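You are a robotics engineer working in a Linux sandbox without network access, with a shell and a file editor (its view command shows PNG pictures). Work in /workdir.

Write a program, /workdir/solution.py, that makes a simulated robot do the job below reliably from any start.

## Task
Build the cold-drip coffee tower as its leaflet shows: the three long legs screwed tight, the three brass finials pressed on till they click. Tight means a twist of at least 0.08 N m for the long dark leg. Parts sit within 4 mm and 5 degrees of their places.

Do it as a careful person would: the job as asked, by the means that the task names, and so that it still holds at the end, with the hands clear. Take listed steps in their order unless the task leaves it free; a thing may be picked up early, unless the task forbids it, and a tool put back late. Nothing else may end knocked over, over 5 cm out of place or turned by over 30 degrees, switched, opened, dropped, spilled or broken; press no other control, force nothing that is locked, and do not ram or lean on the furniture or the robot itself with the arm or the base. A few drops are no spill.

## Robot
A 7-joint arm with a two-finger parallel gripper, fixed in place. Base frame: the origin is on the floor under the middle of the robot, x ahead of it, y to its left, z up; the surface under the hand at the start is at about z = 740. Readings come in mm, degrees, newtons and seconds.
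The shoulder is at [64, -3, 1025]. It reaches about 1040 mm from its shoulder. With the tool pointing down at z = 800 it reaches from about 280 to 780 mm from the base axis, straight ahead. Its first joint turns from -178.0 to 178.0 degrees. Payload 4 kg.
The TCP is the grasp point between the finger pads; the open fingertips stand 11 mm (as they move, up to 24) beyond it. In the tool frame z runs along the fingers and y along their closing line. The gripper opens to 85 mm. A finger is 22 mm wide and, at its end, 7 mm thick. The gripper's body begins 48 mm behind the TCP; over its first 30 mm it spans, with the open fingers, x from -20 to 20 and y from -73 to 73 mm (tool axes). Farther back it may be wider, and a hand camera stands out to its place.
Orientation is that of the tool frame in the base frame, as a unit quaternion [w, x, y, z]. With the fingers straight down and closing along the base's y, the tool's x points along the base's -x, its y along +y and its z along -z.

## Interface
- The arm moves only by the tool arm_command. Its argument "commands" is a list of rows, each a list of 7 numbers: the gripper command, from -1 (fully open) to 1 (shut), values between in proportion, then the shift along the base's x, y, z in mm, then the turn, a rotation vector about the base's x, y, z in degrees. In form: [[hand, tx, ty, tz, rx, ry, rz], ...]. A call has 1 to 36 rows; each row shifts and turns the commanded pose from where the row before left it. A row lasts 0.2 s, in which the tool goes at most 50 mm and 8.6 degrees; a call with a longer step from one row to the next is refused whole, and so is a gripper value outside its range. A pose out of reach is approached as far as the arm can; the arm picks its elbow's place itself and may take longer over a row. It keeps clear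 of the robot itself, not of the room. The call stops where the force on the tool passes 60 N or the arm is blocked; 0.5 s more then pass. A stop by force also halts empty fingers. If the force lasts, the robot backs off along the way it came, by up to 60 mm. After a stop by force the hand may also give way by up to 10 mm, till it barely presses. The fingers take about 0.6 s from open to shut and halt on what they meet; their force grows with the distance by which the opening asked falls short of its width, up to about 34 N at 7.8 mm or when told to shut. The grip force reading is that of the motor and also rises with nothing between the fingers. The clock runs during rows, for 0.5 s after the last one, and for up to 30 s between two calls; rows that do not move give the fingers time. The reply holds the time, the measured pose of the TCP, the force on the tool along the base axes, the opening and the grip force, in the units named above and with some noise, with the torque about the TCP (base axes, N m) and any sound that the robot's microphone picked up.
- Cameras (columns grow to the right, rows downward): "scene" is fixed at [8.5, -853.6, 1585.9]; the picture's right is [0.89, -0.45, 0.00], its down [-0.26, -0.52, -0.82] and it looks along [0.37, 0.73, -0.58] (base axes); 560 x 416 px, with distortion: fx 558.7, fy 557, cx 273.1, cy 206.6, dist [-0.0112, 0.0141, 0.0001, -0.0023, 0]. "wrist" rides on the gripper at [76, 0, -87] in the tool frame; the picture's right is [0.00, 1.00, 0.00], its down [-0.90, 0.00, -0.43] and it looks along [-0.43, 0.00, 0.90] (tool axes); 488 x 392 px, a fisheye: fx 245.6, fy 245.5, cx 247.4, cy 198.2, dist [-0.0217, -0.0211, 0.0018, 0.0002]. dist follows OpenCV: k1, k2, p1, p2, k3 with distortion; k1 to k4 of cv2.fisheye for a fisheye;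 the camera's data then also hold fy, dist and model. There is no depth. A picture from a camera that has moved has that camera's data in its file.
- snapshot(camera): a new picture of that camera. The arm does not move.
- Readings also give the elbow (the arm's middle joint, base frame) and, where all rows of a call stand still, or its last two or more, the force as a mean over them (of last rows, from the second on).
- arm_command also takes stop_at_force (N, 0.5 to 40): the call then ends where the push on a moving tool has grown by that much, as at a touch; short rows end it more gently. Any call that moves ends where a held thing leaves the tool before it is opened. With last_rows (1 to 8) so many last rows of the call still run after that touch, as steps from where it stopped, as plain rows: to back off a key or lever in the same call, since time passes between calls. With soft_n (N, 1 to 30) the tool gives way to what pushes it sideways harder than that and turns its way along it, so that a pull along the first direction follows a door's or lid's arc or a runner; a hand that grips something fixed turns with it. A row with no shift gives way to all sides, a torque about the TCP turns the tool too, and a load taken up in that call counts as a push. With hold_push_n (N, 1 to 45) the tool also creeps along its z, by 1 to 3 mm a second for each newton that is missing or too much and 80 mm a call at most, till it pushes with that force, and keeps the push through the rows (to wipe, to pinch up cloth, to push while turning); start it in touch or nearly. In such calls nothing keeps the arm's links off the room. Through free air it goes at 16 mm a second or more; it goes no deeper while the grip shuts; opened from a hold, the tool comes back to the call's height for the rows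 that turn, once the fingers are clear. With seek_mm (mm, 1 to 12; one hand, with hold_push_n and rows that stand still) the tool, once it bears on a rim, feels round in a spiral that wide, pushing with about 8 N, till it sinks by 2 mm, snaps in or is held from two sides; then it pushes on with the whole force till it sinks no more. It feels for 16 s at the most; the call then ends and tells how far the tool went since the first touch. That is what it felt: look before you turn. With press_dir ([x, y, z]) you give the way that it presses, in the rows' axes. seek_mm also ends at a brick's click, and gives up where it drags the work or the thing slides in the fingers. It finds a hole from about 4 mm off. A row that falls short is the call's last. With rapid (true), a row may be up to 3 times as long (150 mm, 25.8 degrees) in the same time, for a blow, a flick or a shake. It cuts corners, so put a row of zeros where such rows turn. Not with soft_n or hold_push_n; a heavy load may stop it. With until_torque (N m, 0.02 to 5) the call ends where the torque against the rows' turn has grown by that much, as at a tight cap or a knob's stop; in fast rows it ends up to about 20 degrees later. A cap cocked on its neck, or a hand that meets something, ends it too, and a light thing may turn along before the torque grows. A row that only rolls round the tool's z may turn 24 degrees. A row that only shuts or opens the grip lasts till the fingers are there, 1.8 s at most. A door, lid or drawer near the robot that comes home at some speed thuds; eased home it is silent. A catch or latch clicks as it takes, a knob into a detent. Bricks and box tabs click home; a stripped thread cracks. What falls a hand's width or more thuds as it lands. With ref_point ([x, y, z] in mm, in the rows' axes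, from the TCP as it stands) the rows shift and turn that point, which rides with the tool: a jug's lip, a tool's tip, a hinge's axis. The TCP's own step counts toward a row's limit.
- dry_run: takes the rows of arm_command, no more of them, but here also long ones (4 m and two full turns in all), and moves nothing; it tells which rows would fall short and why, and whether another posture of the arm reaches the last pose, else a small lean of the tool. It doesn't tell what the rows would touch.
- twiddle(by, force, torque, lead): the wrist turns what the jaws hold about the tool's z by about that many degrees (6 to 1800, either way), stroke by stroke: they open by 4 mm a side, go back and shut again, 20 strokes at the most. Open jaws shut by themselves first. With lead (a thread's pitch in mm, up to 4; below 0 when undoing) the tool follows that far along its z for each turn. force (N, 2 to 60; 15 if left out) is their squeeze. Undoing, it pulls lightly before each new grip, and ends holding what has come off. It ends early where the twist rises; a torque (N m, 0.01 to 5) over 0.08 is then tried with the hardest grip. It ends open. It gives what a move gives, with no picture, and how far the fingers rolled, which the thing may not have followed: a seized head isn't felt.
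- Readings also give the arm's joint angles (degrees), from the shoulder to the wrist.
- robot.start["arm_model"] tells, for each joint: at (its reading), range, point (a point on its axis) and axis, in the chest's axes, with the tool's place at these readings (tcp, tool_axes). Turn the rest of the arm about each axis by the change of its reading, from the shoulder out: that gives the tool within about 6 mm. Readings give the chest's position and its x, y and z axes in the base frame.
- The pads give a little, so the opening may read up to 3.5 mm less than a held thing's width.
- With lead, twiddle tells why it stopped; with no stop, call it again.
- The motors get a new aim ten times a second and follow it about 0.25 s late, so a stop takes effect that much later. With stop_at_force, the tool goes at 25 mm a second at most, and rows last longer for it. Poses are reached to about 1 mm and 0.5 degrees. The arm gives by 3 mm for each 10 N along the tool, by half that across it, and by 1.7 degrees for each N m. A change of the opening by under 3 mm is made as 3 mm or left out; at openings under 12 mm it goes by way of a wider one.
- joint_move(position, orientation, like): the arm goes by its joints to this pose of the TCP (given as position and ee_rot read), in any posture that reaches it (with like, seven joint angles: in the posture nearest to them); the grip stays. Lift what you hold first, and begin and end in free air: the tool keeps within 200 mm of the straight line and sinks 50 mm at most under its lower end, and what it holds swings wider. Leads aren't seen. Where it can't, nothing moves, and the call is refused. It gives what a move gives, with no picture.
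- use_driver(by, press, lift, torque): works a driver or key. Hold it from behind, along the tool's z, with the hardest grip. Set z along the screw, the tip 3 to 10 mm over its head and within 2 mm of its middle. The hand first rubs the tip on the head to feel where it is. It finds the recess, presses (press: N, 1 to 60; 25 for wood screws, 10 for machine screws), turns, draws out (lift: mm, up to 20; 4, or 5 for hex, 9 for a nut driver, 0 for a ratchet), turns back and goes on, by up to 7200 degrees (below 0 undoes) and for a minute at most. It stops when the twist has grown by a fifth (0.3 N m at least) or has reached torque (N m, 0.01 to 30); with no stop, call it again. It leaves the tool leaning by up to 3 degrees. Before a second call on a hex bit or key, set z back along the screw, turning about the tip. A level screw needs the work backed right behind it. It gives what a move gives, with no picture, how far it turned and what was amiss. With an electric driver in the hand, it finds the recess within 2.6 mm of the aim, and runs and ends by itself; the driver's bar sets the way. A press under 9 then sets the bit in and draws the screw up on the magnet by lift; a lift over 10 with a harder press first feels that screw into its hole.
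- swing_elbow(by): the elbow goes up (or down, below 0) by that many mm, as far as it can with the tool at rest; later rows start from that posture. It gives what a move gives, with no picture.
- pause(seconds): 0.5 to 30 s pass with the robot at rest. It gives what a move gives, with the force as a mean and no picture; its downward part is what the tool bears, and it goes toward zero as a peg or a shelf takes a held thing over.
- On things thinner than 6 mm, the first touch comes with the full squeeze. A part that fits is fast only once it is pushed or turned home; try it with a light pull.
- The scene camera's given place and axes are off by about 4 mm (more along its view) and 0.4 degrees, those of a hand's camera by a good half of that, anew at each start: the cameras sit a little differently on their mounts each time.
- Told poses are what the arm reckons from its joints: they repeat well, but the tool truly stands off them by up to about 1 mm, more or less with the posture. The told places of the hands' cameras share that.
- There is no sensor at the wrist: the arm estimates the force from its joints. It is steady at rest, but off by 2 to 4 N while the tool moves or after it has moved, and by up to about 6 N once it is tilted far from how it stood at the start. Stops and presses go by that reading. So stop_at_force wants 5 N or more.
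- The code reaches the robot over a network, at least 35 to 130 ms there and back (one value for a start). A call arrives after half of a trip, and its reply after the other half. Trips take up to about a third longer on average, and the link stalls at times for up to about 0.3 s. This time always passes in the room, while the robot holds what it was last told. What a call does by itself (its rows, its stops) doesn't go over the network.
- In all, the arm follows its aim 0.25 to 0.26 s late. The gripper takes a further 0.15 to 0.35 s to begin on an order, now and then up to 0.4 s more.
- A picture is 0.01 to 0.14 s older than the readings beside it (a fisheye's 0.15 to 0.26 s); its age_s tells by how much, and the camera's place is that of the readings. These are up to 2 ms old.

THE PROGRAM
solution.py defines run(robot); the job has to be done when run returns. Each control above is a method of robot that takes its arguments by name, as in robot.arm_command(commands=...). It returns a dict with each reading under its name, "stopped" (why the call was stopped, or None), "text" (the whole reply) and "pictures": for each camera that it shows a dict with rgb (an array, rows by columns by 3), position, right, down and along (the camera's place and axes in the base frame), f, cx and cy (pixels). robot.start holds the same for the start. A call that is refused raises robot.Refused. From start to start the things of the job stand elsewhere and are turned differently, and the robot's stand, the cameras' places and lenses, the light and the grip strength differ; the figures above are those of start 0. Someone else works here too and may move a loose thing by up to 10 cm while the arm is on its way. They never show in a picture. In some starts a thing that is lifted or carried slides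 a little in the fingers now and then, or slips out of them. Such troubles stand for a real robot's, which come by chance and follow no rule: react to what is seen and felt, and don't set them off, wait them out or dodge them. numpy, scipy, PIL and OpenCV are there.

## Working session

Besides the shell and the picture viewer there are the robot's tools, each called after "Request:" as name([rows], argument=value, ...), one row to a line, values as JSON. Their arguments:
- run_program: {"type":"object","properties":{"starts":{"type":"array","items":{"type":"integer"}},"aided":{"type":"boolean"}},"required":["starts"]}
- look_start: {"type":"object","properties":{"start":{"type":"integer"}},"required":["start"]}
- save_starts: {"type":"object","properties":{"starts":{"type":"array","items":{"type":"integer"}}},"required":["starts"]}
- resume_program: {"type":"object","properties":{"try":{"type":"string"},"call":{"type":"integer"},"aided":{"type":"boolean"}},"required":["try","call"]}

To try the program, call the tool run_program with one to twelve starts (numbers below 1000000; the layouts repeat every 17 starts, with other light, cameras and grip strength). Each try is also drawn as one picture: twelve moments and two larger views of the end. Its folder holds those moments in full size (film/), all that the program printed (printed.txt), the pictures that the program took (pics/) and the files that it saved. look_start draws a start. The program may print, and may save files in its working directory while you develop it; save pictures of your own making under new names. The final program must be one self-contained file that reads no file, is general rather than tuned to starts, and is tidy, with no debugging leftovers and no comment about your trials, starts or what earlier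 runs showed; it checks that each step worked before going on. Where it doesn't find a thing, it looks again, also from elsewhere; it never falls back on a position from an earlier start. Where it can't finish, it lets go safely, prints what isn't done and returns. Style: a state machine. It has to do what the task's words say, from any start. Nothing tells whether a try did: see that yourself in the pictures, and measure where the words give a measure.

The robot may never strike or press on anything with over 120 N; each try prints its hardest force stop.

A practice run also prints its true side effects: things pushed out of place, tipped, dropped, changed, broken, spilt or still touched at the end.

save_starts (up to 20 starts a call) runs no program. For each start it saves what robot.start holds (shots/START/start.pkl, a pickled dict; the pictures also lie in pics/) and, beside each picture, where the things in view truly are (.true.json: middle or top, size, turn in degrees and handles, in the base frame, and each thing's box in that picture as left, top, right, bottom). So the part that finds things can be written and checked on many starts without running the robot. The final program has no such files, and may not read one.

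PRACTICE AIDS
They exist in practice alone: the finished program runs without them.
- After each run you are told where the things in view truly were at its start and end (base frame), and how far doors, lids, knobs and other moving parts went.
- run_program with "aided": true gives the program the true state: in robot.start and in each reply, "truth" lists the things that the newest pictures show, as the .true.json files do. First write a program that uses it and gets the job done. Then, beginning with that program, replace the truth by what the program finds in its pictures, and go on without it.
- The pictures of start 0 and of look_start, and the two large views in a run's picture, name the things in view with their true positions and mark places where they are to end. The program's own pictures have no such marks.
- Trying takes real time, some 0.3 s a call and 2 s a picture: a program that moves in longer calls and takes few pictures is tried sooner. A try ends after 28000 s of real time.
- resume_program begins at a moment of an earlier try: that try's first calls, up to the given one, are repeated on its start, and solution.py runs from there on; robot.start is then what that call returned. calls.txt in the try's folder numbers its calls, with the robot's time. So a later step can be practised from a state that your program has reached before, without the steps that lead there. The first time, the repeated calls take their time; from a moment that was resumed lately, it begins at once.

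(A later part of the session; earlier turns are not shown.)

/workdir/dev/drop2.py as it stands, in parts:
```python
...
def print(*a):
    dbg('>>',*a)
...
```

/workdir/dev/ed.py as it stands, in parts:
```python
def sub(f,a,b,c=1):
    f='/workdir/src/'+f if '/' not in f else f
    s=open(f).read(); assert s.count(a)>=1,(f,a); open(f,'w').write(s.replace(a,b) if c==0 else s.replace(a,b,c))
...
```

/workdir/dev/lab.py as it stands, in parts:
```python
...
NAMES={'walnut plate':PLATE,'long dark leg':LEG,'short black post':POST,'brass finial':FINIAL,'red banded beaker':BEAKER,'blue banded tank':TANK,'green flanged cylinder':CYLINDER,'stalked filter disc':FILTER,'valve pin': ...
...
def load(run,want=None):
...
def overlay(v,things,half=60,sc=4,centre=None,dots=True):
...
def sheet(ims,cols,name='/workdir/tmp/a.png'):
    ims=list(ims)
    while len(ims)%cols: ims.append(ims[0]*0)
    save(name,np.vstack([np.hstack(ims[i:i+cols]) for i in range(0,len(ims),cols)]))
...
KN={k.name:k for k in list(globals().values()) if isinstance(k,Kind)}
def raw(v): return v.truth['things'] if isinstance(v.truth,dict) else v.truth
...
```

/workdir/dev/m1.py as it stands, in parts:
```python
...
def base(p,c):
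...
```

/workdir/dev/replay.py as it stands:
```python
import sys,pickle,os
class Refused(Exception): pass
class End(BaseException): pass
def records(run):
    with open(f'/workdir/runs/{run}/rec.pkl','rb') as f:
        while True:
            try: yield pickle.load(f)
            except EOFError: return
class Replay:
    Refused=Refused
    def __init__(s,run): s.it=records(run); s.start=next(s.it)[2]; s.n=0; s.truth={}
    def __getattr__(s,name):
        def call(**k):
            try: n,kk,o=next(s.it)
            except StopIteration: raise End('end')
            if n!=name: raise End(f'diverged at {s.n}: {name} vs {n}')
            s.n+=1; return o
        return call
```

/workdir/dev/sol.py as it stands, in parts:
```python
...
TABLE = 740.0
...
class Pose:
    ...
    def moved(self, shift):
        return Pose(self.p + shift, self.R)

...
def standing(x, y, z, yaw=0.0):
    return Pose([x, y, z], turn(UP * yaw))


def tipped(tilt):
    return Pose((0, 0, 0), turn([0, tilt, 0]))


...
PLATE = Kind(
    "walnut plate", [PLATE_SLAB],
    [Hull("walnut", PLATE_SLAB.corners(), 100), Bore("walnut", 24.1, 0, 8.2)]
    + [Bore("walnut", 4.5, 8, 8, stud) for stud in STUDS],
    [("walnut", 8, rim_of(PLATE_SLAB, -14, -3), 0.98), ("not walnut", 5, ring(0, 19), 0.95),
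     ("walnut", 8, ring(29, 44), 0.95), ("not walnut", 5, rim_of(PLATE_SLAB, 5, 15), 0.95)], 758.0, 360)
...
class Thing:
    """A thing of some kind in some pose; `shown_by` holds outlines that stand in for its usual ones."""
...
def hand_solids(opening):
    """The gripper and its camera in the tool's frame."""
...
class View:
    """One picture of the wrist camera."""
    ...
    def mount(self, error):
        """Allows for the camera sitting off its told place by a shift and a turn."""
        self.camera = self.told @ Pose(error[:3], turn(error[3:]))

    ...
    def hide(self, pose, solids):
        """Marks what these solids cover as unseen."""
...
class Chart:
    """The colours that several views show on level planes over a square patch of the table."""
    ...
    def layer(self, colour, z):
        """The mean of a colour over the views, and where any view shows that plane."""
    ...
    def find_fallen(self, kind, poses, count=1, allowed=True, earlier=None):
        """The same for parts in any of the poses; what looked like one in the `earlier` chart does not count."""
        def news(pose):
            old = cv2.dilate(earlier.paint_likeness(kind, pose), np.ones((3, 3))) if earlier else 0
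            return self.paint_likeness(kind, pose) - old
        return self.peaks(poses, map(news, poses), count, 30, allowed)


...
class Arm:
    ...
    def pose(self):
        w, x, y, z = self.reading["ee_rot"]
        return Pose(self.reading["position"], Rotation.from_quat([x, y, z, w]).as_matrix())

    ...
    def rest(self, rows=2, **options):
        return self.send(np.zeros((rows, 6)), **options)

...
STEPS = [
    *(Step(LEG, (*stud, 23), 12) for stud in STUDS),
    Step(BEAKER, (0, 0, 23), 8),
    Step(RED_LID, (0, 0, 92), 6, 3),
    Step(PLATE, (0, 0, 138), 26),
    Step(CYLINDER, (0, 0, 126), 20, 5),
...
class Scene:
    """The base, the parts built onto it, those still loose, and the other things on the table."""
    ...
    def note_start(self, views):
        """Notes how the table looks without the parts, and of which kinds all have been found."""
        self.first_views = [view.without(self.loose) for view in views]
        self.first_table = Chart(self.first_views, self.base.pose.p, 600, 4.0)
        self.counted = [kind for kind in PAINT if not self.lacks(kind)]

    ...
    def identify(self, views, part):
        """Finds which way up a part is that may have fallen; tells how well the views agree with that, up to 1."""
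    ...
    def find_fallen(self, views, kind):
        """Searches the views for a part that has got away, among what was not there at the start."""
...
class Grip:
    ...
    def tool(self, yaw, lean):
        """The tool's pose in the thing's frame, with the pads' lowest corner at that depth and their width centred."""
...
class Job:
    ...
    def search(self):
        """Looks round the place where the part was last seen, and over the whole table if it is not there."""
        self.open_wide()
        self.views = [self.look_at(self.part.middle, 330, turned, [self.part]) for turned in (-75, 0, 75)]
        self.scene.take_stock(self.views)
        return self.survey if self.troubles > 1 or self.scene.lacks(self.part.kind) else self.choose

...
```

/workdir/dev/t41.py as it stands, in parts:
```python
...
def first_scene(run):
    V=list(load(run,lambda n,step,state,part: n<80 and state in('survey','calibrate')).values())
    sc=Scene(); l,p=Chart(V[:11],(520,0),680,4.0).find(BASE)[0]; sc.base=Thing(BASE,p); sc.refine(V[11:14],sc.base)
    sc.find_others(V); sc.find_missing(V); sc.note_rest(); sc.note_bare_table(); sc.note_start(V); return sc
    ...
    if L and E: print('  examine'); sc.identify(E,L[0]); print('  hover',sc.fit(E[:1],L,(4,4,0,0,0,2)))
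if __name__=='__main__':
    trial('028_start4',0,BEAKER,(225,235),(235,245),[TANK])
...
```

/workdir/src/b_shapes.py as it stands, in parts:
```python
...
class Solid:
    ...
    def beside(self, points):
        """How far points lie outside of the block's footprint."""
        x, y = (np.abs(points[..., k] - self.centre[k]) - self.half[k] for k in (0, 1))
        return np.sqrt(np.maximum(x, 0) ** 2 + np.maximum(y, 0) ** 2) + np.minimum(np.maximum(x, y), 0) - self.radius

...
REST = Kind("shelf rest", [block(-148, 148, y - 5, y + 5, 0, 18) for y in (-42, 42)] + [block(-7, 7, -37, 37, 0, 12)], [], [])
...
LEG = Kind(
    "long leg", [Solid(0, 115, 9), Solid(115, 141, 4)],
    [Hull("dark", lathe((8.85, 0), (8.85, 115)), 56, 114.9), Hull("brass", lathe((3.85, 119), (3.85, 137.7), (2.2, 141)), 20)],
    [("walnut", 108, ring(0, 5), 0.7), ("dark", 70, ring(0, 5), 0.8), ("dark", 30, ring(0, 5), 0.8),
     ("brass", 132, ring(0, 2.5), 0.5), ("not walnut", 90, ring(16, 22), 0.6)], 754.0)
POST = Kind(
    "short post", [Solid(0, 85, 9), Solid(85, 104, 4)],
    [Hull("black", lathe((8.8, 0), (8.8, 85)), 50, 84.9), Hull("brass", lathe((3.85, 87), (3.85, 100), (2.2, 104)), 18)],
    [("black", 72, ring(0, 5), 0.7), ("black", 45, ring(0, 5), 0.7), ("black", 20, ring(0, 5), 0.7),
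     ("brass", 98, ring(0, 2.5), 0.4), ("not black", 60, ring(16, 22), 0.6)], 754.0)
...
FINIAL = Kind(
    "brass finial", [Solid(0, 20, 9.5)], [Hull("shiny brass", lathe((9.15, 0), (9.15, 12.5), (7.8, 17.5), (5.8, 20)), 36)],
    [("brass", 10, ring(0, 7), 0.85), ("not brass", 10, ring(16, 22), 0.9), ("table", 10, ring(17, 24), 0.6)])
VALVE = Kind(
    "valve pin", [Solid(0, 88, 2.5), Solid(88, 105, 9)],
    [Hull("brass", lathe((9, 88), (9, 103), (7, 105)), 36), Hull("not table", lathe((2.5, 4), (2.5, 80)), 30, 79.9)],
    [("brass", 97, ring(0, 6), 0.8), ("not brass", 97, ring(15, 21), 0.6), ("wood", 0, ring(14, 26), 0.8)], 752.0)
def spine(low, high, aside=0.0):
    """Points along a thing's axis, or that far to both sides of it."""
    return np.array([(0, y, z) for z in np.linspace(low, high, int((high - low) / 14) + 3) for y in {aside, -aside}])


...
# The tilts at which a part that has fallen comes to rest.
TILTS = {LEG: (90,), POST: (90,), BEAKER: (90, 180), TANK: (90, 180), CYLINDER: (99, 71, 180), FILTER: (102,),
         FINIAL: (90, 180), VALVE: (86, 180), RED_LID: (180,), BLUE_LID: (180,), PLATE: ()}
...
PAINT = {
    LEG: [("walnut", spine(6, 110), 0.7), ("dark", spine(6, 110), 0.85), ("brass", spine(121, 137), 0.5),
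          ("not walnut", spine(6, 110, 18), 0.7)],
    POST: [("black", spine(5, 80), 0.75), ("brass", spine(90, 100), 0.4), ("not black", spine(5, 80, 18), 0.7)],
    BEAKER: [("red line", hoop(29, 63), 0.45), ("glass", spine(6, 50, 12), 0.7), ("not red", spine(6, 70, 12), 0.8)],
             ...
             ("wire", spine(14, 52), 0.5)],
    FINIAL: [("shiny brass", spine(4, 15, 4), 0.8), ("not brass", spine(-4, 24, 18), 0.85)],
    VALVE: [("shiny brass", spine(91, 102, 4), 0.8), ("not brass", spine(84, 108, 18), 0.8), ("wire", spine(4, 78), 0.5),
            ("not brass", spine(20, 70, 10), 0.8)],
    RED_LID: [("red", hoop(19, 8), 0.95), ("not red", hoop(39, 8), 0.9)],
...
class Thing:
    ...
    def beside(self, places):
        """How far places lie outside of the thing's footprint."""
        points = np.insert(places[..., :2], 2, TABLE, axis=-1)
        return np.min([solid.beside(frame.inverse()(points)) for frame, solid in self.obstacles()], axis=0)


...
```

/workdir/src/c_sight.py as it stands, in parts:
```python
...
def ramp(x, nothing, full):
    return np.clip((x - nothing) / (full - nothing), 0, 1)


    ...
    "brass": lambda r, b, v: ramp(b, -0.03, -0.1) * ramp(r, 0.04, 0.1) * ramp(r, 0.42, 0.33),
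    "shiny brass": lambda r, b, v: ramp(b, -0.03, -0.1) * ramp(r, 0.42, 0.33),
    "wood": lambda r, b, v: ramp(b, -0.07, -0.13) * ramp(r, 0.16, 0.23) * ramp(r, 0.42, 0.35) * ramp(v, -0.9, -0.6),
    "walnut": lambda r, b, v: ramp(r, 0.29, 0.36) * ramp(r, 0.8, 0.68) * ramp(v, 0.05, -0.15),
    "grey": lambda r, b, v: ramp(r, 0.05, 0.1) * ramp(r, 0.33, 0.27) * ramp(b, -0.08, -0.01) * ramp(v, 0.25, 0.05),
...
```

```bash
cd /workdir/dev; df -h /workdir | tail -1; for r in ../runs/0[12]*; do echo -n "$(basename $r):$(grep -c 'identify' $r/log.txt):$(grep -c DROP $r/log.txt):$(grep -c 'true-est' $r/log.txt) "; done; echo; grep -m3 -B1 identify ../runs/020_start12/log.txt | cut -c1-200;  grep -m3 -B1 identify ../runs/024_start5/log.txt | cut -c1-200
```

```text
/dev/vda        252G   15G   67G  18% /
011_start0::: 011_start1::: 011_start2::: 011_start3::: 011_start4::: 011_start5::: 011_start6::: 011_start7::: 011_start8::: 012_start10::: 012_start11::: 012_start12::: 012_start13::: 012_start14::: 012_start15::: 012_start16::: 012_start9::: 013_start0:0:0:0 014_start0:0:0:0 015_start0:0:0:7 015_start1:0:0:6 015_start2:0:0:12 015_start3:0:0:12 015_start5:0:0:13 015_start8:0:0:12 016_start0:0:0:7 016_start1:0:0:0 016_start2:0:0:7 016_start3:0:0:7 016_start4:0:0:0 016_start5:0:0:2 016_start8:0:0:12 016_start9:0:0:3 017_start0:0:0:18 017_start1:0:0:18 017_start4:0:0:18 017_start5:0:0:18 017_start8:0:0:16 017_start9:0:0:1 018_start10:29:7:34 018_start2:40:8:45 018_start6:28:8:34 018_start7:18:2:18 019_start10:0:0:18 019_start11:5:0:23 019_start2:0:0:18 019_start3:3:0:14 019_start6:8:0:26 019_start7:23:0:37 020_start12:0:0:18 020_start13:0:0:18 020_start14:0:0:18 020_start15:4:0:22 020_start16:0:0:18 020_start3:0:0:18 021_start1:58:8:66 021_start13:37:8:43 021_start4:60:8:67 021_start9:83:8:89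 022_start0::: 023_start14:0:0:3 023_start8:0:0:3 024_start0:81:4:95 024_start1:72:2:79 024_start4:64:3:75 024_start5:109:3:120 024_start8:55:2:60 024_start9:111:3:122 025_start1:66:2:73 025_start12:50:5:67 025_start16:25:3:35 025_start3:59:1:59 025_start4:32:5:50 025_start8:60:5:76 027_start10:47:1:54 027_start11:32:4:46 027_start13:38:5:56 027_start15:62:5:77 027_start2:37:5:55 027_start7:47:5:64 028_start16:10:0:28 028_start4:2:0:2 029_start0:42:5:58 029_start14:27:5:45 029_start3:89:4:103 029_start5:30:5:48 029_start6:66:2:76 029_start9:100:4:114 
#82 t=150 [0] search long leg [589.9 124.2 946. ] j 
    identify long leg from [592.2 101.3 810.5] score 0.94 middle [591.4 101.  810.5] tilt 0 heading 0 8.9s true-est [ 0.6 -1.  -0.5] z [740.0, 881.0] tilt 0
    identify long leg from [538.2 359.3 830.5] score 0.19 middle [536.4 380.6 832.6] tilt 34 heading 51 15.9s true-est [  55.6 -280.6  -22.6] z [740.0, 881.0] tilt 0
    identify long leg from [499.  431.4 769. ] score 0.37 middle [514.4 441.6 807.5] tilt 28 heading -39 16.7s true-est [  77.6 -341.6    2.5] z [740.0, 881.0] tilt 0grep: ../runs/011_start0/log.txt: No such file or directory
grep: ../runs/011_start0/log.txt: No such file or directory
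grep: ../runs/011_start0/log.txt: No such file or directory
grep: ../runs/011_start1/log.txt: No such file or directory
grep: ../runs/011_start1/log.txt: No such file or directory
grep: ../runs/011_start1/log.txt: No such file or directory
grep: ../runs/011_start2/log.txt: No such file or directory
grep: ../runs/011_start2/log.txt: No such file or directory
grep: ../runs/011_start2/log.txt: No such file or directory
grep: ../runs/011_start3/log.txt: No such file or directory
grep: ../runs/011_start3/log.txt: No such file or directory
grep: ../runs/011_start3/log.txt: No such file or directory
grep: ../runs/011_start4/log.txt: No such file or directory
grep: ../runs/011_start4/log.txt: No such file or directory
grep: ../runs/011_start4/log.txt: No such file or directory
grep: ../runs/011_start5/log.txt: No such file or directory
grep: ../runs/011_start5/log.txt: No such file or directory
grep: ../runs/011_start5/log.txt: No such file or directory
grep: ../runs/011_start6/log.txt: No such file or directory
grep: ../runs/011_start6/log.txt: No such file or directory
grep: ../runs/011_start6/log.txt: No such file or directory
grep: ../runs/011_start7/log.txt: No such file or directory
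grep: ../runs/011_start7/log.txt: No such file or directory
grep: ../runs/011_start7/log.txt: No such file or directory
grep: ../runs/011_start8/log.txt: No such file or directory
grep: ../runs/011_start8/log.txt: No such file or directory
grep: ../runs/011_start8/log.txt: No such file or directory
grep: ../runs/012_start10/log.txt: No such file or directory
grep: ../runs/012_start10/log.txt: No such file or directory
grep: ../runs/012_start10/log.txt: No such file or directory
grep: ../runs/012_start11/log.txt: No such file or directory
grep: ../runs/012_start11/log.txt: No such file or directory
grep: ../runs/012_start11/log.txt: No such file or directory
grep: ../runs/012_start12/log.txt: No such file or directory
grep: ../runs/012_start12/log.txt: No such file or directory
grep: ../runs/012_start12/log.txt: No such file or directory
grep: ../runs/012_start13/log.txt: No such file or directory
grep: ../runs/012_start13/log.txt: No such file or directory
grep: ../runs/012_start13/log.txt: No such file or directory
grep: ../runs/012_start14/log.txt: No such file or directory
grep: ../runs/012_start14/log.txt: No such file or directory
grep: ../runs/012_start14/log.txt: No such file or directory
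grep: ../runs/012_start15/log.txt: No such file or directory
grep: ../runs/012_start15/log.txt: No such file or directory
grep: ../runs/012_start15/log.txt: No such file or directory
grep: ../runs/012_start16/log.txt: No such file or directory
grep: ../runs/012_start16/log.txt: No such file or directory
grep: ../runs/012_start16/log.txt: No such file or directory
grep: ../runs/012_start9/log.txt: No such file or directory
grep: ../runs/012_start9/log.txt: No such file or directory
grep: ../runs/012_start9/log.txt: No such file or directory
grep: ../runs/022_start0/log.txt: No such file or directory
grep: ../runs/022_start0/log.txt: No such file or directory
grep: ../runs/022_start0/log.txt: No such file or directory
```

```bash
cd /workdir/dev; mkdir -p ../tmp/cases; cat > mkcases.py <<'E'
from t41 import *
import pickle,re
def plain(v): return (dict(v.picture),v.tool.p,v.tool.R,v.opening,v.table_colour,v.n)
def pl(t): return (t.kind.name,t.pose.p,t.pose.R)
for run in sys.argv[1:]:
    log=open(f'/workdir/runs/{run}/log.txt').read()
    ALL=load(run,lambda n,step,state,part: state in('prepare','search') or (n<80 and state in('survey','calibrate')))
    sc=first_scene(run); first=[plain(v) for v in ALL.values() if v.state in('survey','calibrate')]
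    st=[(int(m[1]),int(m[2]),m[3],m[4].strip(),m.end()) for m in re.finditer(r'^#(\d+) t=\d+ \[(\d+)\] (\w+) ([a-z ]*)',log,re.M)]
    idr=r'identify ([a-z ]*) from \[([^\]]*)\] score (\S+) middle \[([^\]]*)\] tilt (\d+) heading (\S+)'
    past=[(m.start(),m[1],np.array(m[4].split(),float),int(m[5]),float(m[6])) for m in re.finditer(idr,log)]
    cases=[]; seen={}
    for (n,k,state,name,a),(n2,_,_,_,b) in zip(st,st[1:]):
        m=re.search(idr,log[a:b])
        if not m or state not in('prepare','search') or m[1]!=name: continue
        V=[v for i,v in ALL.items() if n<i<=n2][:3]
        if len(V)<3: continue
        seen[k,state]=seen.get((k,state),0)+1
        if seen[k,state]>(4 if state=='prepare' else 2): continue
        frm=np.array(m[2].split(),float); att=[p for p in past if p[0]<a and np.linalg.norm(p[2]-frm)<2]
        truth=[t for v in V if v.truth for t in raw(v) if NAMES.get(t['name']) is KN[name]]
        truth=list({tuple(t['centre']):t for t in truth}.values())
        cases.append(dict(n=n,built=k,state=state,kind=name,frm=frm,att=att[-1][3:] if att else (0,0),views=[plain(v) for v in V],truth=truth,was=(float(m[3]),np.array(m[4].split(),float),int(m[5]),float(m[6])),everything=[t for v in V if v.truth for t in raw(v)]))
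    pickle.dump(dict(first=first,mount=list(ALL.values())[0].mnt,base=pl(sc.base),loose=[pl(t) for t in sc.loose],others=[pl(t) for t in sc.others],cases=cases),open(f'/workdir/tmp/cases/{run}.pkl','wb'))
    print(run,len(cases),flush=True)
E
R=$(cd ../runs; ls -d 019_start{11,3,6,7} 020_start15 024_* 025_* 027_* 028_* 029_*); set -- $R; A=(); B=(); i=0; for r in $R; do if ((i%2)); then A+=($r); else B+=($r); fi; i=$((i+1)); done
export OMP_NUM_THREADS=1; (for r in ${A[@]}; do python mkcases.py $r 2>&1 | tail -1; done) > /tmp/mkA.txt & (for r in ${B[@]}; do python mkcases.py $r 2>&1 | tail -1; done) > /tmp/mkB.txt; wait; cat /tmp/mkA.txt /tmp/mkB.txt | tr '\n' ';'; du -sh ../tmp/cases
```

```text
019_start3 1;019_start7 9;024_start0 23;024_start4 16;024_start8 11;025_start1 17;025_start16 13;025_start4 18;027_start10 8;027_start13 18;027_start2 23;028_start16 6;029_start0 21;029_start3 21;029_start6 16;019_start11 3;019_start6 4;020_start15 2;024_start1 17;024_start5 13;024_start9 21;025_start12 17;025_start3 6;025_start8 31;027_start11 20;027_start15 17;027_start7 27;028_start4 0;029_start14 15;029_start5 18;029_start9 21;1.1G	../tmp/cases
```

```bash
cd /workdir/dev; ls ../tmp/cases | wc -l; cat > reg.py <<'E'
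"""python reg.py MODULE prepare|search OUT [kinds] : identification on recorded looks"""
import sys,pickle,glob,os,time,importlib
import numpy as np
S=importlib.import_module(sys.argv[1]); globals().update({k:v for k,v in vars(S).items() if not k.startswith('__')})
np.set_printoptions(precision=0,suppress=True,linewidth=200)
KN={k.name:k for k in vars(S).values() if isinstance(k,Kind)}
def view(p,mount):
    v=View(p[0],p[4]); v.mount(mount); v.hide(Pose(p[1],p[2]),hand_solids(p[3])); v.n=p[5]; return v
def th(p): return Thing(KN[p[0]],Pose(p[1],p[2]))
def centre(t): return t.pose((11.7,0,4)) if t.kind is PLATE else t.middle
def scene(D,c,first=None):
    sc=Scene(); sc.base=th(D['base']); sc.loose=[th(p) for p in D['loose']]; sc.others=[th(p) for p in D['others']]
    if first: sc.table=Chart(first,sc.base.pose.p,600,4.0); sc.note_start(first)
    for st in STEPS[:c['built']]:
        seat=sc.seat(); L=[t for t in sc.loose if t.kind is st.kind]
        part=min(L,key=lambda t:np.linalg.norm(t.pose.p-seat.p)); part.pose=seat; sc.loose.remove(part); sc.built.append(part)
    kind=KN[c['kind']]; L=[t for t in sc.loose if t.kind is kind]
    there=lambda t: min([np.linalg.norm(np.array(x['centre'])-centre(t)) for x in c['truth']],default=99)<8
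    gone=[t for t in L if not there(t)] or L
    if gone: sc.loose.remove(min(gone,key=lambda t:np.linalg.norm(t.middle-c['frm'])))
    return sc,kind
def verdict(part,c):
    if not c['truth']: return 'none',999,0
    t=min(c['truth'],key=lambda t:np.linalg.norm(t['centre']-centre(part))); d=np.linalg.norm(t['centre']-centre(part))
    return ('ok' if d<6 and abs(t['tilt']-part.pose.tilt)<14 else 'BAD' if d<45 else 'none'),d,t['tilt']
if __name__=='__main__':
    mode,out=sys.argv[2:4]; half=int(sys.argv[4]); kinds=sys.argv[5].split(',') if len(sys.argv)>5 else None; f=open(out,'w')
    for fn in sorted(glob.glob('/workdir/tmp/cases/*.pkl'))[half::2]:
        D=pickle.load(open(fn,'rb')); run=os.path.basename(fn)[:-4]; first=None
        for c in D['cases']:
            if c['state']!=mode or (kinds and not any(k in c['kind'] for k in kinds)): continue
            V=[view(p,D['mount']) for p in c['views']]; t0=time.time()
            try:
                if mode=='prepare':
                    sc,kind=scene(D,c); part=Thing(kind,standing(0,0,0,c['att'][1])@tipped(c['att'][0])); part.pose=part.pose.moved(c['frm']-part.middle); sc.loose.append(part)
                    score=sc.identify(V,part)
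                else:
                    first=first or [view(p,D['mount']) for p in D['first']]
                    sc,kind=scene(D,c,first); sc.upset[kind]=np.mean([v.camera.p for v in V],0); n=len(sc.loose); best=[0]
                    _id=Scene.identify
                    def ident(s,views,p): p.score=_id(s,views,p); return p.score
                    Scene.identify=ident
                    try: sc.find_fallen(V,kind)
                    finally: Scene.identify=_id
                    if len(sc.loose)==n: print(run,c['n'],kind.name.replace(' ','_'),'nothing',0,file=f,flush=True); continue
                    part=sc.loose[-1]; score=part.score
            except Exception as e: print(run,c['n'],c['kind'].replace(' ','_'),'error',0,repr(e),file=f,flush=True); continue
            v,d,tt=verdict(part,c)
            print(run,c['n'],kind.name.replace(' ','_'),v,f'{score:.2f} d {d:.0f} tilt {part.pose.tilt:.0f}/{tt} {part.middle} {time.time()-t0:.0f}s',file=f,flush=True)
E
cp sol.py old7.py; export OMP_NUM_THREADS=1 OPENBLAS_NUM_THREADS=1
(python reg.py old7 prepare /tmp/o0.txt 0 & python reg.py old7 prepare /tmp/o1.txt 1; wait); cat /tmp/o0.txt /tmp/o1.txt | sort > /tmp/old_prepare.txt; wc -l /tmp/old_prepare.txt; awk '{print $4}' /tmp/old_prepare.txt | sort | uniq -c
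```

```text
31
Still running in the background as job /tmp/bash_jobs.1000/c7c55c096ed9 (pid 12490).
```

```bash
cat /tmp/bash_jobs.1000/c7c55c096ed9/rc 2>/dev/null; cat /tmp/bash_jobs.1000/c7c55c096ed9/stdout; wc -l /tmp/o0.txt /tmp/o1.txt; ps aux | grep reg.py | head
```

```text
0
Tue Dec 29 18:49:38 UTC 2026
31
307 /tmp/old_prepare.txt
     35 BAD
     70 none
    202 ok
  156 /tmp/o0.txt
  151 /tmp/o1.txt
  307 total
agent    12532  0.0  0.0   4320  2668 ?        S    19:18   0:00 grep reg.py
```

```bash
cd /workdir/dev; grep BAD /tmp/old_prepare.txt; echo; echo "false with high score"; awk '$4=="none" && $5>0.27' /tmp/old_prepare.txt; echo "ok with low score"; awk '$4=="ok" && $5<0.45' /tmp/old_prepare.txt
```

```text
019_start11 162 long_leg BAD 0.12 d 44 tilt 122/0 [ 511. -386.  785.] 7s
019_start7 776 brass_finial BAD 0.02 d 24 tilt 161/0 [ 506. -113.  756.] 1s
024_start0 1074 brass_finial BAD 0.00 d 11 tilt 0/0 [296.  91. 750.] 3s
024_start0 1138 brass_finial BAD 0.00 d 1 tilt 24/0 [292. -91. 751.] 0s
024_start0 210 long_leg BAD 0.13 d 26 tilt 29/0 [643. -74. 817.] 7s
024_start1 301 long_leg BAD 0.12 d 32 tilt 13/0 [603.  66. 831.] 6s
024_start4 1050 walnut_plate BAD 0.63 d 1 tilt 10/170 [371. 472. 760.] 4s
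024_start4 1113 walnut_plate BAD 0.66 d 0 tilt 10/170 [371. 472. 760.] 4s
024_start4 201 long_leg BAD 0.12 d 29 tilt 25/0 [546. -22. 821.] 7s
024_start4 925 walnut_plate BAD 0.67 d 0 tilt 10/170 [371. 472. 760.] 4s
024_start4 987 walnut_plate BAD 0.69 d 0 tilt 10/170 [371. 472. 760.] 4s
024_start5 173 long_leg BAD 0.12 d 31 tilt 14/0 [587. -69. 808.] 8s
024_start9 209 long_leg BAD 0.20 d 22 tilt 0/0 [717. -40. 813.] 8s
025_start1 280 long_leg BAD 0.12 d 30 tilt 29/0 [603.  68. 830.] 7s
025_start12 176 long_leg BAD 0.14 d 38 tilt 137/0 [736. -31. 793.] 9s
025_start4 175 long_leg BAD 0.14 d 28 tilt 24/0 [540. -22. 820.] 7s
025_start4 490 red_funnel_lid BAD 0.16 d 4 tilt 180/0 [656. -59. 748.] 0s
025_start4 914 walnut_plate BAD 0.64 d 1 tilt 12/168 [482. 493. 761.] 5s
027_start11 1091 short_post BAD 0.05 d 38 tilt 86/0 [ 425. -362.  768.] 4s
027_start11 449 long_leg BAD 0.17 d 20 tilt 0/0 [ 499. -377.  824.] 6s
027_start11 992 short_post BAD 0.08 d 19 tilt 163/0 [ 459. -306.  795.] 2s
027_start13 602 green_flanged_cylinder BAD 0.26 d 3 tilt 179/0 [538. 153. 918.] 6s
027_start2 206 long_leg BAD 0.11 d 30 tilt 25/0 [586. -41. 822.] 9s
029_start0 154 long_leg BAD 0.13 d 32 tilt 27/0 [657. -82. 826.] 7s
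029_start3 1066 brass_finial BAD 0.00 d 1 tilt 18/0 [813. 160. 751.] 2s
029_start3 241 long_leg BAD 0.13 d 24 tilt 162/0 [664.  64. 820.] 6s
029_start5 1133 walnut_plate BAD 0.70 d 0 tilt 7/173 [569. 415. 756.] 6s
029_start5 1277 brass_finial BAD 0.02 d 22 tilt 76/0 [ 303. -150.  756.] 1s
029_start5 311 long_leg BAD 0.11 d 41 tilt 57/0 [586. -78. 804.] 9s
029_start6 286 long_leg BAD 0.11 d 29 tilt 25/0 [ 645. -125.  821.] 8s
029_start6 809 short_post BAD 0.68 d 20 tilt 80/100 [638.  11. 758.] 11s
029_start6 848 short_post BAD 0.09 d 27 tilt 31/180 [585. 275. 799.] 1s
029_start6 909 short_post BAD 0.07 d 19 tilt 24/0 [574. -73. 803.] 3s
029_start9 1017 brass_finial BAD 0.00 d 2 tilt 24/0 [518. 223. 751.] 1s
029_start9 223 long_leg BAD 0.23 d 18 tilt 0/0 [717. -40. 824.] 8s

false with high score
019_start11 253 long_leg none 1.00 d 229 tilt 0/0 [ 478. -406.  824.] 7s
019_start7 851 brass_finial none 0.79 d 483 tilt 0/0 [ 330. -172.  750.] 1s
024_start0 1231 brass_finial none 0.29 d 419 tilt 0/0 [329. 422. 751.] 3s
024_start0 289 long_leg none 0.92 d 138 tilt 0/90 [ 650. -106.  824.] 7s
024_start1 325 long_leg none 0.94 d 256 tilt 0/0 [ 638. -155.  824.] 6s
024_start4 283 long_leg none 0.98 d 210 tilt 0/0 [542. -49. 824.] 7s
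024_start5 239 long_leg none 0.90 d 250 tilt 0/0 [580. -98. 824.] 8s
024_start8 321 long_leg none 0.98 d 235 tilt 0/0 [ 477. -413.  824.] 8s
024_start9 281 long_leg none 0.92 d 249 tilt 0/0 [718. -78. 824.] 8s
025_start1 304 long_leg none 0.95 d 256 tilt 0/0 [ 638. -155.  824.] 7s
025_start12 1346 valve_pin none 0.45 d 83 tilt 86/70 [625. 178. 770.] 9s
025_start12 248 long_leg none 0.93 d 241 tilt 0/0 [725. -65. 824.] 8s
025_start16 220 long_leg none 0.86 d 82 tilt 0/0 [595. 165. 834.] 9s
025_start4 1235 blue_lid none 0.38 d 999 tilt 180/0 [358.  81. 748.] 0s
025_start4 255 long_leg none 0.96 d 210 tilt 0/0 [542. -49. 824.] 7s
025_start8 1246 brass_finial none 0.74 d 116 tilt 0/89 [ 461. -122.  750.] 1s
025_start8 320 long_leg none 1.01 d 236 tilt 0/0 [ 477. -413.  824.] 6s
027_start10 213 long_leg none 0.83 d 200 tilt 0/0 [ 721. -117.  824.] 7s
027_start10 725 filter_disc none 0.29 d 531 tilt 105/0 [489. 584. 753.] 7s
027_start11 527 long_leg none 0.99 d 228 tilt 0/0 [ 478. -407.  824.] 7s
027_start13 1217 brass_finial none 0.63 d 356 tilt 0/0 [ 564. -168.  750.] 1s
027_start13 327 long_leg none 0.89 d 225 tilt 0/0 [ 617. -101.  824.] 9s
027_start15 475 long_leg none 0.90 d 268 tilt 0/0 [686. -90. 824.] 8s
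027_start2 278 long_leg none 0.92 d 248 tilt 0/0 [582. -67. 824.] 7s
027_start7 1387 brass_finial none 0.71 d 405 tilt 0/0 [ 330. -172.  750.] 1s
027_start7 244 long_leg none 0.92 d 141 tilt 90/0 [630. 137. 749.] 7s
027_start7 285 long_leg none 0.90 d 192 tilt 90/0 [508. 366. 749.] 5s
027_start7 331 long_leg none 1.00 d 171 tilt 0/0 [505. 362. 810.] 5s
028_start16 209 red_banded_beaker none 0.50 d 999 tilt 180/0 [513. 395. 778.] 1s
029_start0 1038 brass_finial none 0.69 d 365 tilt 0/0 [650. 118. 750.] 1s
029_start0 222 long_leg none 0.87 d 277 tilt 0/0 [ 650. -107.  824.] 7s
029_start0 954 brass_finial none 0.70 d 103 tilt 90/0 [346. 177. 750.] 1s
029_start0 993 brass_finial none 0.65 d 367 tilt 90/0 [652. 120. 749.] 1s
029_start14 1063 brass_finial none 0.71 d 350 tilt 90/0 [ 501. -216.  750.] 1s
029_start14 1114 brass_finial none 0.78 d 378 tilt 0/0 [ 536. -257.  750.] 1s
029_start14 240 long_leg none 0.88 d 229 tilt 0/0 [ 679. -146.  824.] 7s
029_start3 1158 brass_finial none 0.31 d 314 tilt 89/0 [682. 509. 766.] 3s
029_start3 323 long_leg none 0.93 d 241 tilt 0/0 [671.  33. 824.] 8s
029_start5 395 long_leg none 0.91 d 250 tilt 0/0 [580. -98. 824.] 9s
029_start6 360 long_leg none 0.95 d 242 tilt 0/0 [ 643. -152.  824.] 7s
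029_start9 1222 brass_finial none 0.37 d 488 tilt 90/0 [767. 532. 767.] 3s
029_start9 1319 brass_finial none 0.29 d 509 tilt 0/0 [489. 574. 752.] 3s
029_start9 305 long_leg none 0.93 d 249 tilt 0/0 [718. -78. 824.] 8s
029_start9 948 brass_finial none 0.71 d 81 tilt 0/0 [831. 139. 750.] 1s
ok with low score
024_start1 839 filter_disc ok 0.12 d 1 tilt 102/101 [502. -42. 754.] 7s
024_start1 904 filter_disc ok 0.13 d 2 tilt 102/101 [502. -42. 754.] 7s
024_start5 377 red_banded_beaker ok 0.43 d 1 tilt 77/77 [456. 396. 777.] 6s
024_start5 433 red_banded_beaker ok 0.43 d 1 tilt 74/74 [450. 397. 778.] 9s
024_start9 405 red_banded_beaker ok 0.40 d 1 tilt 0/0 [440. 269. 778.] 2s
024_start9 633 green_flanged_cylinder ok 0.36 d 1 tilt 66/66 [626. 203. 904.] 6s
025_start12 366 red_banded_beaker ok 0.39 d 0 tilt 90/90 [722. 379. 769.] 3s
025_start12 419 red_banded_beaker ok 0.44 d 1 tilt 90/90 [498. 392. 769.] 2s
025_start16 669 green_flanged_cylinder ok 0.43 d 1 tilt 99/100 [405. 397. 768.] 1s
025_start8 1329 brass_finial ok 0.00 d 1 tilt 0/0 [ 587. -441.  750.] 0s
025_start8 750 filter_disc ok 0.32 d 2 tilt 102/100 [ 449. -571.  754.] 1s
027_start10 525 filter_disc ok 0.39 d 1 tilt 102/101 [527. 266. 754.] 0s
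027_start7 531 red_banded_beaker ok 0.41 d 1 tilt 0/0 [649. 138. 778.] 0s
028_start16 266 blue_banded_tank ok 0.44 d 1 tilt 90/90 [377. 345. 770.] 2s
028_start16 515 red_banded_beaker ok 0.30 d 1 tilt 89/90 [518. 391. 770.] 6s
029_start0 598 filter_disc ok 0.39 d 1 tilt 102/101 [652. 116. 754.] 1s
029_start9 608 green_flanged_cylinder ok 0.44 d 1 tilt 0/0 [630. 240. 915.] 6s
```

```bash
cd /workdir/dev; cat > /tmp/e.py <<'E'
from ed import *
sub('c_sight.py','''    "shiny brass": lambda r, b, v: ramp(b, -0.03, -0.1) * ramp(r, 0.42, 0.33),
''','''    "shiny brass": lambda r, b, v: ramp(b, -0.03, -0.1) * ramp(r, 0.42, 0.33),
    "gold": lambda r, b, v: ramp(b, -0.03, -0.1) * ramp(r + 0.4 * b, 0.195, 0.16),
''')
sub('b_shapes.py','''("dark", spine(6, 110), 0.85), ("brass", spine(121, 137), 0.5),''','''("dark", spine(6, 110), 0.85), ("gold", spine(121, 137), 0.5),''')
sub('b_shapes.py','''("brass", spine(90, 100), 0.4)''','''("gold", spine(90, 100), 0.4)''')
sub('b_shapes.py','''    FINIAL: [("shiny brass", spine(4, 15, 4), 0.8), ("not brass", spine(-4, 24, 18), 0.85)],
    VALVE: [("shiny brass", spine(91, 102, 4), 0.8), ("not brass", spine(84, 108, 18), 0.8), ("wire", spine(4, 78), 0.5),
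            ("not brass", spine(20, 70, 10), 0.8)],''','''    FINIAL: [("gold", spine(4, 15, 4), 0.8), ("not gold", spine(-4, 24, 18), 0.85)],
    VALVE: [("gold", spine(91, 102, 4), 0.8), ("not gold", spine(84, 108, 18), 0.8), ("wire", spine(4, 78), 0.5),
            ("not gold", spine(20, 70, 10), 0.8)],''')
sub('b_shapes.py','TILTS = {LEG: (90,), POST: (90,),','TILTS = {LEG: (90, 180), POST: (90, 180),')
E
cat ed.py; PYTHONPATH=. python /tmp/e.py; ./build.sh
python - <<'E'
s=open('reg.py').read()
s=s.replace("gone=[t for t in L if not there(t)] or L","gone=[t for t in L if np.linalg.norm(t.middle-c['frm'])<25] or [t for t in L if not there(t)] or L")
open('reg.py','w').write(s)
E
cat > cmp.sh <<'E'
#!/bin/bash
# cmp.sh MODULE MODE KINDS OUT
export OMP_NUM_THREADS=1 OPENBLAS_NUM_THREADS=1; cd /workdir/dev
python reg.py $1 $2 /tmp/h0.txt 0 $3 & python reg.py $1 $2 /tmp/h1.txt 1 $3; wait; cat /tmp/h0.txt /tmp/h1.txt | sort > $4
E
chmod +x cmp.sh; ./cmp.sh old7 prepare finial,valve,post /tmp/old_p.txt; ./cmp.sh sol prepare finial,valve,post /tmp/new_p.txt; paste <(cut -d' ' -f1-9 /tmp/old_p.txt) <(cut -d' ' -f4- /tmp/new_p.txt) | column -t | cut -c1-150
```

```text
def sub(f,a,b,c=1):
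    f='/workdir/src/'+f if '/' not in f else f
    s=open(f).read(); assert s.count(a)>=1,(f,a); open(f,'w').write(s.replace(a,b) if c==0 else s.replace(a,b,c))
def between(f,a,b,new):
    f='/workdir/src/'+f if '/' not in f else f
    s=open(f).read(); i=s.index(a); j=s.index(b,i+1) if b else len(s); open(f,'w').write(s[:i]+new+s[j:])bash: column: command not found
```

```bash
cd /workdir/dev; paste <(cut -d' ' -f1-9 /tmp/old_p.txt) <(cut -d' ' -f4-9 /tmp/new_p.txt) | sed 's/_start/_/; s/brass_//; s/short_//; s/ tilt//g'
```

```text
019_7 1005 finial none 0.24 d 466 15/0	none 0.22 d 466 15/0
019_7 1072 finial none 0.23 d 466 5/0	none 0.21 d 466 5/0
019_7 776 finial ok 0.65 d 0 0/0	ok 0.65 d 0 0/0
019_7 851 finial none 0.79 d 483 0/0	none 0.79 d 483 0/0
019_7 910 finial none 0.24 d 466 5/0	none 0.24 d 467 14/0
019_7 939 finial none 0.25 d 466 90/0	none 0.22 d 466 5/0
024_0 1012 finial none 0.12 d 271 17/0	none 0.10 d 345 72/0
024_0 1074 finial ok 0.69 d 1 0/0	ok 0.69 d 1 0/0
024_0 1138 finial ok 0.75 d 0 0/0	ok 0.75 d 0 0/0
024_0 1206 finial none 0.18 d 390 89/0	none 0.14 d 384 89/0
024_0 1231 finial none 0.29 d 419 0/0	none 0.24 d 420 14/0
024_0 1293 finial none 0.25 d 419 6/0	none 0.24 d 419 18/0
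024_0 1356 finial none 0.26 d 419 0/0	none 0.24 d 419 19/0
024_9 1109 post ok 0.84 d 0 90/90	ok 0.83 d 0 90/90
024_9 1184 post ok 0.88 d 1 90/90	ok 0.84 d 0 90/90
024_9 1277 post ok 1.02 d 1 0/0	ok 1.02 d 1 0/0
025_12 1108 finial ok 0.69 d 1 0/0	ok 0.69 d 1 0/0
025_12 1313 valve_pin ok 0.71 d 2 81/80	ok 0.69 d 2 80/80
025_12 1346 valve_pin none 0.45 d 83 86/70	none 0.46 d 77 163/70
025_12 805 post ok 0.89 d 0 0/0	ok 0.89 d 0 0/0
025_12 859 post ok 0.98 d 0 0/0	ok 0.97 d 0 0/0
025_4 1105 finial ok 0.65 d 0 0/0	ok 0.65 d 0 0/0
025_8 1061 post ok 1.01 d 0 0/0	ok 1.01 d 0 0/0
025_8 1112 post ok 1.06 d 0 0/0	ok 1.06 d 0 0/0
025_8 1246 finial none 0.74 d 116 0/89	none 0.74 d 116 0/89
025_8 1329 finial ok 0.75 d 1 0/0	ok 0.75 d 1 0/0
025_8 1408 finial none 0.22 d 310 90/89	none 0.23 d 309 16/89
025_8 1434 finial ok 0.67 d 1 90/89	ok 0.67 d 1 90/89
025_8 1473 finial ok 0.66 d 1 90/89	ok 0.66 d 1 90/89
025_8 1512 finial ok 0.71 d 1 0/0	ok 0.71 d 1 0/0
025_8 977 post ok 1.05 d 1 0/0	ok 1.05 d 1 0/0
027_11 1091 post ok 1.01 d 1 0/0	ok 1.01 d 1 0/0
027_11 1156 post ok 0.77 d 1 90/90	ok 0.77 d 1 90/90
027_11 1203 post ok 1.03 d 1 0/0	ok 1.03 d 1 0/0
027_11 1486 finial none 0.13 d 46 90/0	none 0.13 d 102 90/0
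027_11 992 post ok 0.97 d 1 0/0	ok 0.96 d 1 0/0
027_13 1085 finial none 0.16 d 154 98/0	none 0.15 d 155 0/0
027_13 1146 finial ok 0.78 d 1 0/0	ok 0.78 d 1 0/0
027_13 1217 finial none 0.63 d 356 0/0	none 0.62 d 356 0/0
027_15 1284 finial ok 0.68 d 1 90/89	ok 0.68 d 1 90/89
027_15 1323 finial ok 0.64 d 1 90/89	ok 0.64 d 1 90/89
027_15 1360 finial ok 0.77 d 1 0/0	ok 0.77 d 1 0/0
027_2 1186 finial ok 0.69 d 1 90/89	ok 0.68 d 1 90/89
027_2 1236 finial ok 0.66 d 1 90/89	ok 0.66 d 1 90/89
027_2 1278 finial ok 0.71 d 1 0/0	ok 0.71 d 1 0/0
027_2 713 post ok 0.93 d 2 90/90	ok 0.90 d 2 90/90
027_2 751 post ok 0.92 d 1 90/90	ok 0.92 d 1 90/90
027_2 814 post ok 0.93 d 1 0/0	ok 0.92 d 1 0/0
027_2 883 post ok 1.03 d 1 90/90	ok 1.03 d 1 90/90
027_2 920 post ok 1.03 d 1 0/0	ok 1.03 d 1 0/0
027_7 1012 post ok 0.87 d 1 90/90	ok 0.87 d 1 90/90
027_7 1066 post ok 1.03 d 0 0/0	ok 1.03 d 0 0/0
027_7 1119 post ok 0.96 d 1 0/0	ok 0.95 d 1 0/0
027_7 1319 finial ok 0.68 d 1 0/0	ok 0.68 d 1 0/0
027_7 1387 finial none 0.71 d 405 0/0	none 0.71 d 405 0/0
027_7 1602 valve_pin ok 0.66 d 1 83/82	ok 0.64 d 1 83/82
027_7 1681 valve_pin ok 0.65 d 1 82/82	ok 0.64 d 1 82/82
027_7 1758 valve_pin ok 0.66 d 1 82/82	ok 0.67 d 1 82/82
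027_7 1829 valve_pin ok 0.61 d 1 86/85	ok 0.58 d 1 86/85
027_7 972 post ok 0.67 d 0 90/90	ok 0.67 d 0 90/90
029_0 1038 finial none 0.69 d 365 0/0	none 0.69 d 365 0/0
029_0 1104 finial ok 0.74 d 0 0/0	ok 0.74 d 0 0/0
029_0 1162 finial ok 0.71 d 0 0/0	ok 0.71 d 0 0/0
029_0 954 finial none 0.70 d 103 90/0	none 0.70 d 103 90/0
029_0 993 finial none 0.65 d 367 90/0	none 0.65 d 367 90/0
029_14 1063 finial none 0.71 d 350 90/0	none 0.71 d 350 90/0
029_14 1114 finial none 0.78 d 378 0/0	none 0.77 d 378 0/0
029_14 1347 valve_pin ok 0.75 d 1 86/86	ok 0.75 d 1 86/86
029_3 1006 finial none 0.16 d 241 90/0	none 0.17 d 239 90/0
029_3 1066 finial ok 0.74 d 1 0/0	ok 0.74 d 1 0/0
029_3 1132 finial none 0.25 d 392 0/0	none 0.25 d 392 0/0
029_3 1158 finial none 0.31 d 314 89/0	none 0.31 d 314 90/0
029_3 1218 finial none 0.26 d 493 90/0	none 0.18 d 493 90/0
029_3 1280 finial none 0.26 d 376 90/0	none 0.29 d 382 90/0
029_3 735 post ok 0.96 d 1 0/0	ok 0.96 d 1 0/0
029_3 789 post ok 0.98 d 0 0/0	ok 0.95 d 0 0/0
029_5 1050 post ok 1.07 d 1 0/0	ok 1.06 d 1 0/0
029_5 1277 finial ok 0.72 d 1 0/0	ok 0.72 d 1 0/0
029_5 1355 finial ok 0.57 d 1 90/89	ok 0.58 d 1 90/89
029_5 1401 finial ok 0.71 d 1 90/89	ok 0.71 d 1 90/89
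029_5 1451 finial ok 0.69 d 1 0/0	ok 0.69 d 1 0/0
029_6 809 post BAD 0.68 d 20 80/100	ok 0.64 d 2 100/100
029_6 848 post BAD 0.09 d 27 31/180	ok 0.63 d 1 180/180
029_6 909 post ok 0.96 d 1 0/0	ok 0.96 d 1 0/0
029_6 967 post ok 1.00 d 1 0/0	ok 1.00 d 1 0/0
029_9 1017 finial ok 0.77 d 0 0/0	ok 0.77 d 0 0/0
029_9 1055 finial none 0.15 d 312 90/0	none 0.13 d 315 89/0
029_9 1116 finial ok 0.75 d 0 0/0	ok 0.75 d 0 0/0
029_9 1198 finial none 0.18 d 656 90/0	none 0.15 d 659 90/0
029_9 1222 finial none 0.37 d 488 90/0	none 0.29 d 486 90/0
029_9 1257 finial none 0.15 d 479 0/0	none 0.15 d 467 91/0
029_9 1319 finial none 0.29 d 509 0/0	none 0.26 d 509 0/0
029_9 840 post ok 0.81 d 0 0/0	ok 0.81 d 0 0/0
029_9 948 finial none 0.71 d 81 0/0	none 0.71 d 81 0/0
```

```bash
cd /workdir/dev; ./cmp.sh old7 search finial,valve /tmp/old_s.txt; ./cmp.sh sol search finial,valve /tmp/new_s.txt; join -j1 <(awk '{k=$1"_"$2; $1=$2=""; print k,$0}' /tmp/old_s.txt | sort) <(awk '{k=$1"_"$2; $1=$2=$3=""; print k,$0}' /tmp/new_s.txt | sort) | sed 's/_start/_/; s/brass_//; s/ tilt//g'
```

```text
019_3_67 finial none 0.84 d 110 0/0 [710. 196. 750.] 9s none 0.84 d 110 0/0 [710. 196. 750.] 5s
019_7_766 finial none 0.34 d 357 90/0 [413. 113. 989.] 9s none 0.45 d 629 32/0 [367. 477. 751.] 12s
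024_0_1002 finial none 0.28 d 294 90/0 [572. 25. 764.] 8s nothing 0
024_0_1027 finial none 0.38 d 222 92/0 [452. 103. 897.] 8s none 0.38 d 224 16/0 [453. 102. 900.] 11s
024_0_1220 finial none 0.55 d 133 0/0 [411. 175. 896.] 6s none 0.41 d 136 90/0 [416. 180. 896.] 5s
024_0_1246 finial none 0.43 d 141 90/0 [537. 250. 896.] 5s nothing 0
025_12_1098 finial ok 0.81 d 1 0/0 [456. -83. 750.] 8s ok 0.81 d 1 0/0 [456. -83. 750.] 9s
025_12_1303 valve_pin ok 0.70 d 2 81/80 [559. 129. 766.] 33s ok 0.62 d 2 82/80 [559. 128. 766.] 32s
025_12_1335 valve_pin none 0.29 d 269 157/70 [ 573. 142. 1027.] 29s none 0.31 d 270 163/70 [ 575. 138. 1028.] 24s
025_4_1095 finial ok 0.81 d 0 0/0 [347. 364. 750.] 10s ok 0.81 d 0 0/0 [347. 364. 750.] 8s
025_8_1235 finial nothing 0 ok 0.56 d 1 0/0 [ 551. -144. 990.] 6s
025_8_1423 finial ok 0.71 d 2 90/89 [373. -48. 750.] 4s ok 0.65 d 3 90/89 [373. -49. 750.] 3s
027_11_1476 finial nothing 0 nothing 0
027_13_1075 finial ok 0.69 d 0 0/0 [666. -32. 750.] 11s ok 0.70 d 0 0/0 [666. -32. 750.] 15s
027_13_1099 finial ok 0.72 d 1 0/0 [665. -32. 750.] 9s ok 0.72 d 1 0/0 [665. -32. 750.] 11s
027_15_1274 finial ok 0.81 d 1 90/89 [ 500. -180. 749.] 10s ok 0.82 d 1 90/89 [ 500. -180. 750.] 9s
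027_2_1176 finial ok 0.79 d 1 90/89 [320. 292. 749.] 6s ok 0.81 d 1 90/89 [320. 292. 749.] 7s
027_7_1309 finial ok 0.74 d 1 0/0 [481. 44. 750.] 9s ok 0.74 d 1 0/0 [481. 44. 750.] 10s
027_7_1592 valve_pin ok 0.49 d 3 86/82 [477. 127. 986.] 23s ok 0.49 d 3 86/82 [477. 127. 986.] 19s
027_7_1782 valve_pin ok 0.80 d 2 86/85 [521. 144. 986.] 33s ok 0.80 d 2 86/85 [521. 144. 986.] 31s
029_0_944 finial nothing 0 none 0.26 d 102 90/0 [346. 177. 750.] 7s
029_14_1053 finial none 0.78 d 350 90/0 [ 502. -216. 750.] 11s none 0.76 d 350 90/0 [ 502. -216. 750.] 10s
029_14_1337 valve_pin ok 0.89 d 1 86/86 [475. -21. 747.] 22s ok 0.89 d 1 86/86 [475. -21. 747.] 21s
029_3_1019 finial nothing 0 none 0.61 d 240 180/0 [577. 129. 764.] 8s
029_3_1147 finial nothing 0 nothing 0
029_3_1171 finial none 0.34 d 75 90/0 [657. 366. 989.] 8s nothing 0
029_3_996 finial none 0.41 d 160 90/0 [567. 184. 896.] 9s none 0.66 d 240 180/0 [577. 129. 764.] 11s
029_5_1266 finial none 0.29 d 382 90/0 [468. 120. 989.] 8s ok 0.72 d 2 90/89 [293. 400. 750.] 7s
029_9_1045 finial none 0.31 d 281 90/0 [514. 138. 762.] 12s none 0.25 d 240 90/0 [599. 108. 896.] 13s
029_9_1069 finial none 0.36 d 276 90/0 [517. 134. 762.] 16s ok 0.92 d 1 0/0 [787. 73. 750.] 7s
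029_9_1212 finial nothing 0 nothing 0
029_9_1247 finial none 0.35 d 468 90/0 [627. 535. 750.] 7s none 0.36 d 469 6/0 [626. 536. 751.] 7s
029_9_66 finial none 0.89 d 82 0/0 [832. 140. 750.] 8s none 0.89 d 82 0/0 [832. 140. 750.] 7s
```

```bash
cd /workdir/dev; cat > t50.py <<'E'
from lab import *
ims=[]
for run,n,p in (('029_start3',1132,(403,514)),('029_start3',1158,(682,509)),('029_start9',1222,(767,532)),('029_start9',1319,(489,574)),('019_start7',1005,None),('024_start0',1231,(329,422))):
    if p is None: continue
    V=load(run,lambda k,*a: n<k<=n+14)
    ims+=[overlay(v,[Thing(FINIAL,standing(*p,740))],60,2,dots=True) for v in list(V.values())[:2]]
sheet(ims,5)
E
python t50.py
```

```text
(no output)
```

View /workdir/tmp/a.png

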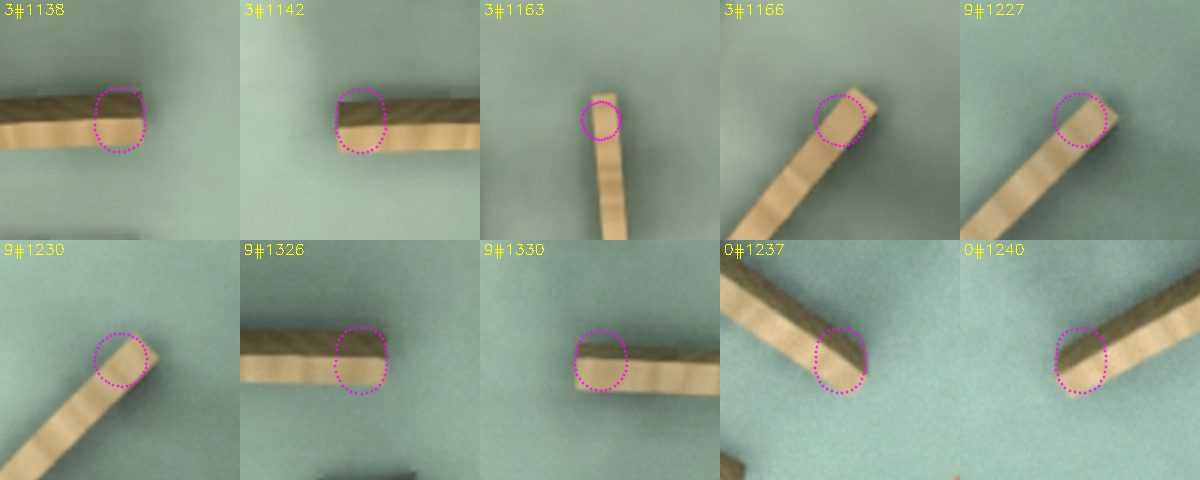

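```bash
cd /workdir/dev; cat > t53.py <<'E'
from t41 import *
ims=[]
for run in ['029_start3','029_start9','029_start0','027_start7','029_start5','027_start2','029_start14','027_start13']:
    sc=first_scene(run); rest=[t for t in sc.others if t.kind is REST][0]
    V=load(run,lambda n,step,state,part: step>=12 and state=='survey')
    V=list(V.values())[:11]
    if not V: continue
    ch=Chart(V,rest.pose.p,200,1.0); w=ch.layer('wood',TABLE+18)[0]
    im=np.dstack([np.uint8(255*w.clip(0,1))]*3); im[np.abs(rest.beside(ch.xy))<0.7]=(255,0,0); ims.append(im); print(run,rest.pose.p,rest.pose.yaw)
sheet(ims,4)
E
python t53.py
```

```text
029_start3 [545.79 552.13 740.  ] 179.33602144880928
029_start9 [622.83 509.01 740.  ] 171.03603718153028
029_start0 [471.32 468.   740.  ] 2.054580967017069
027_start7 [511.87 513.85 740.  ] -2.4396976671296082
027_start2 [404.82 507.54 740.  ] -177.3329039462593
027_start13 [506.81 460.08 740.  ] -178.10063461847466
```

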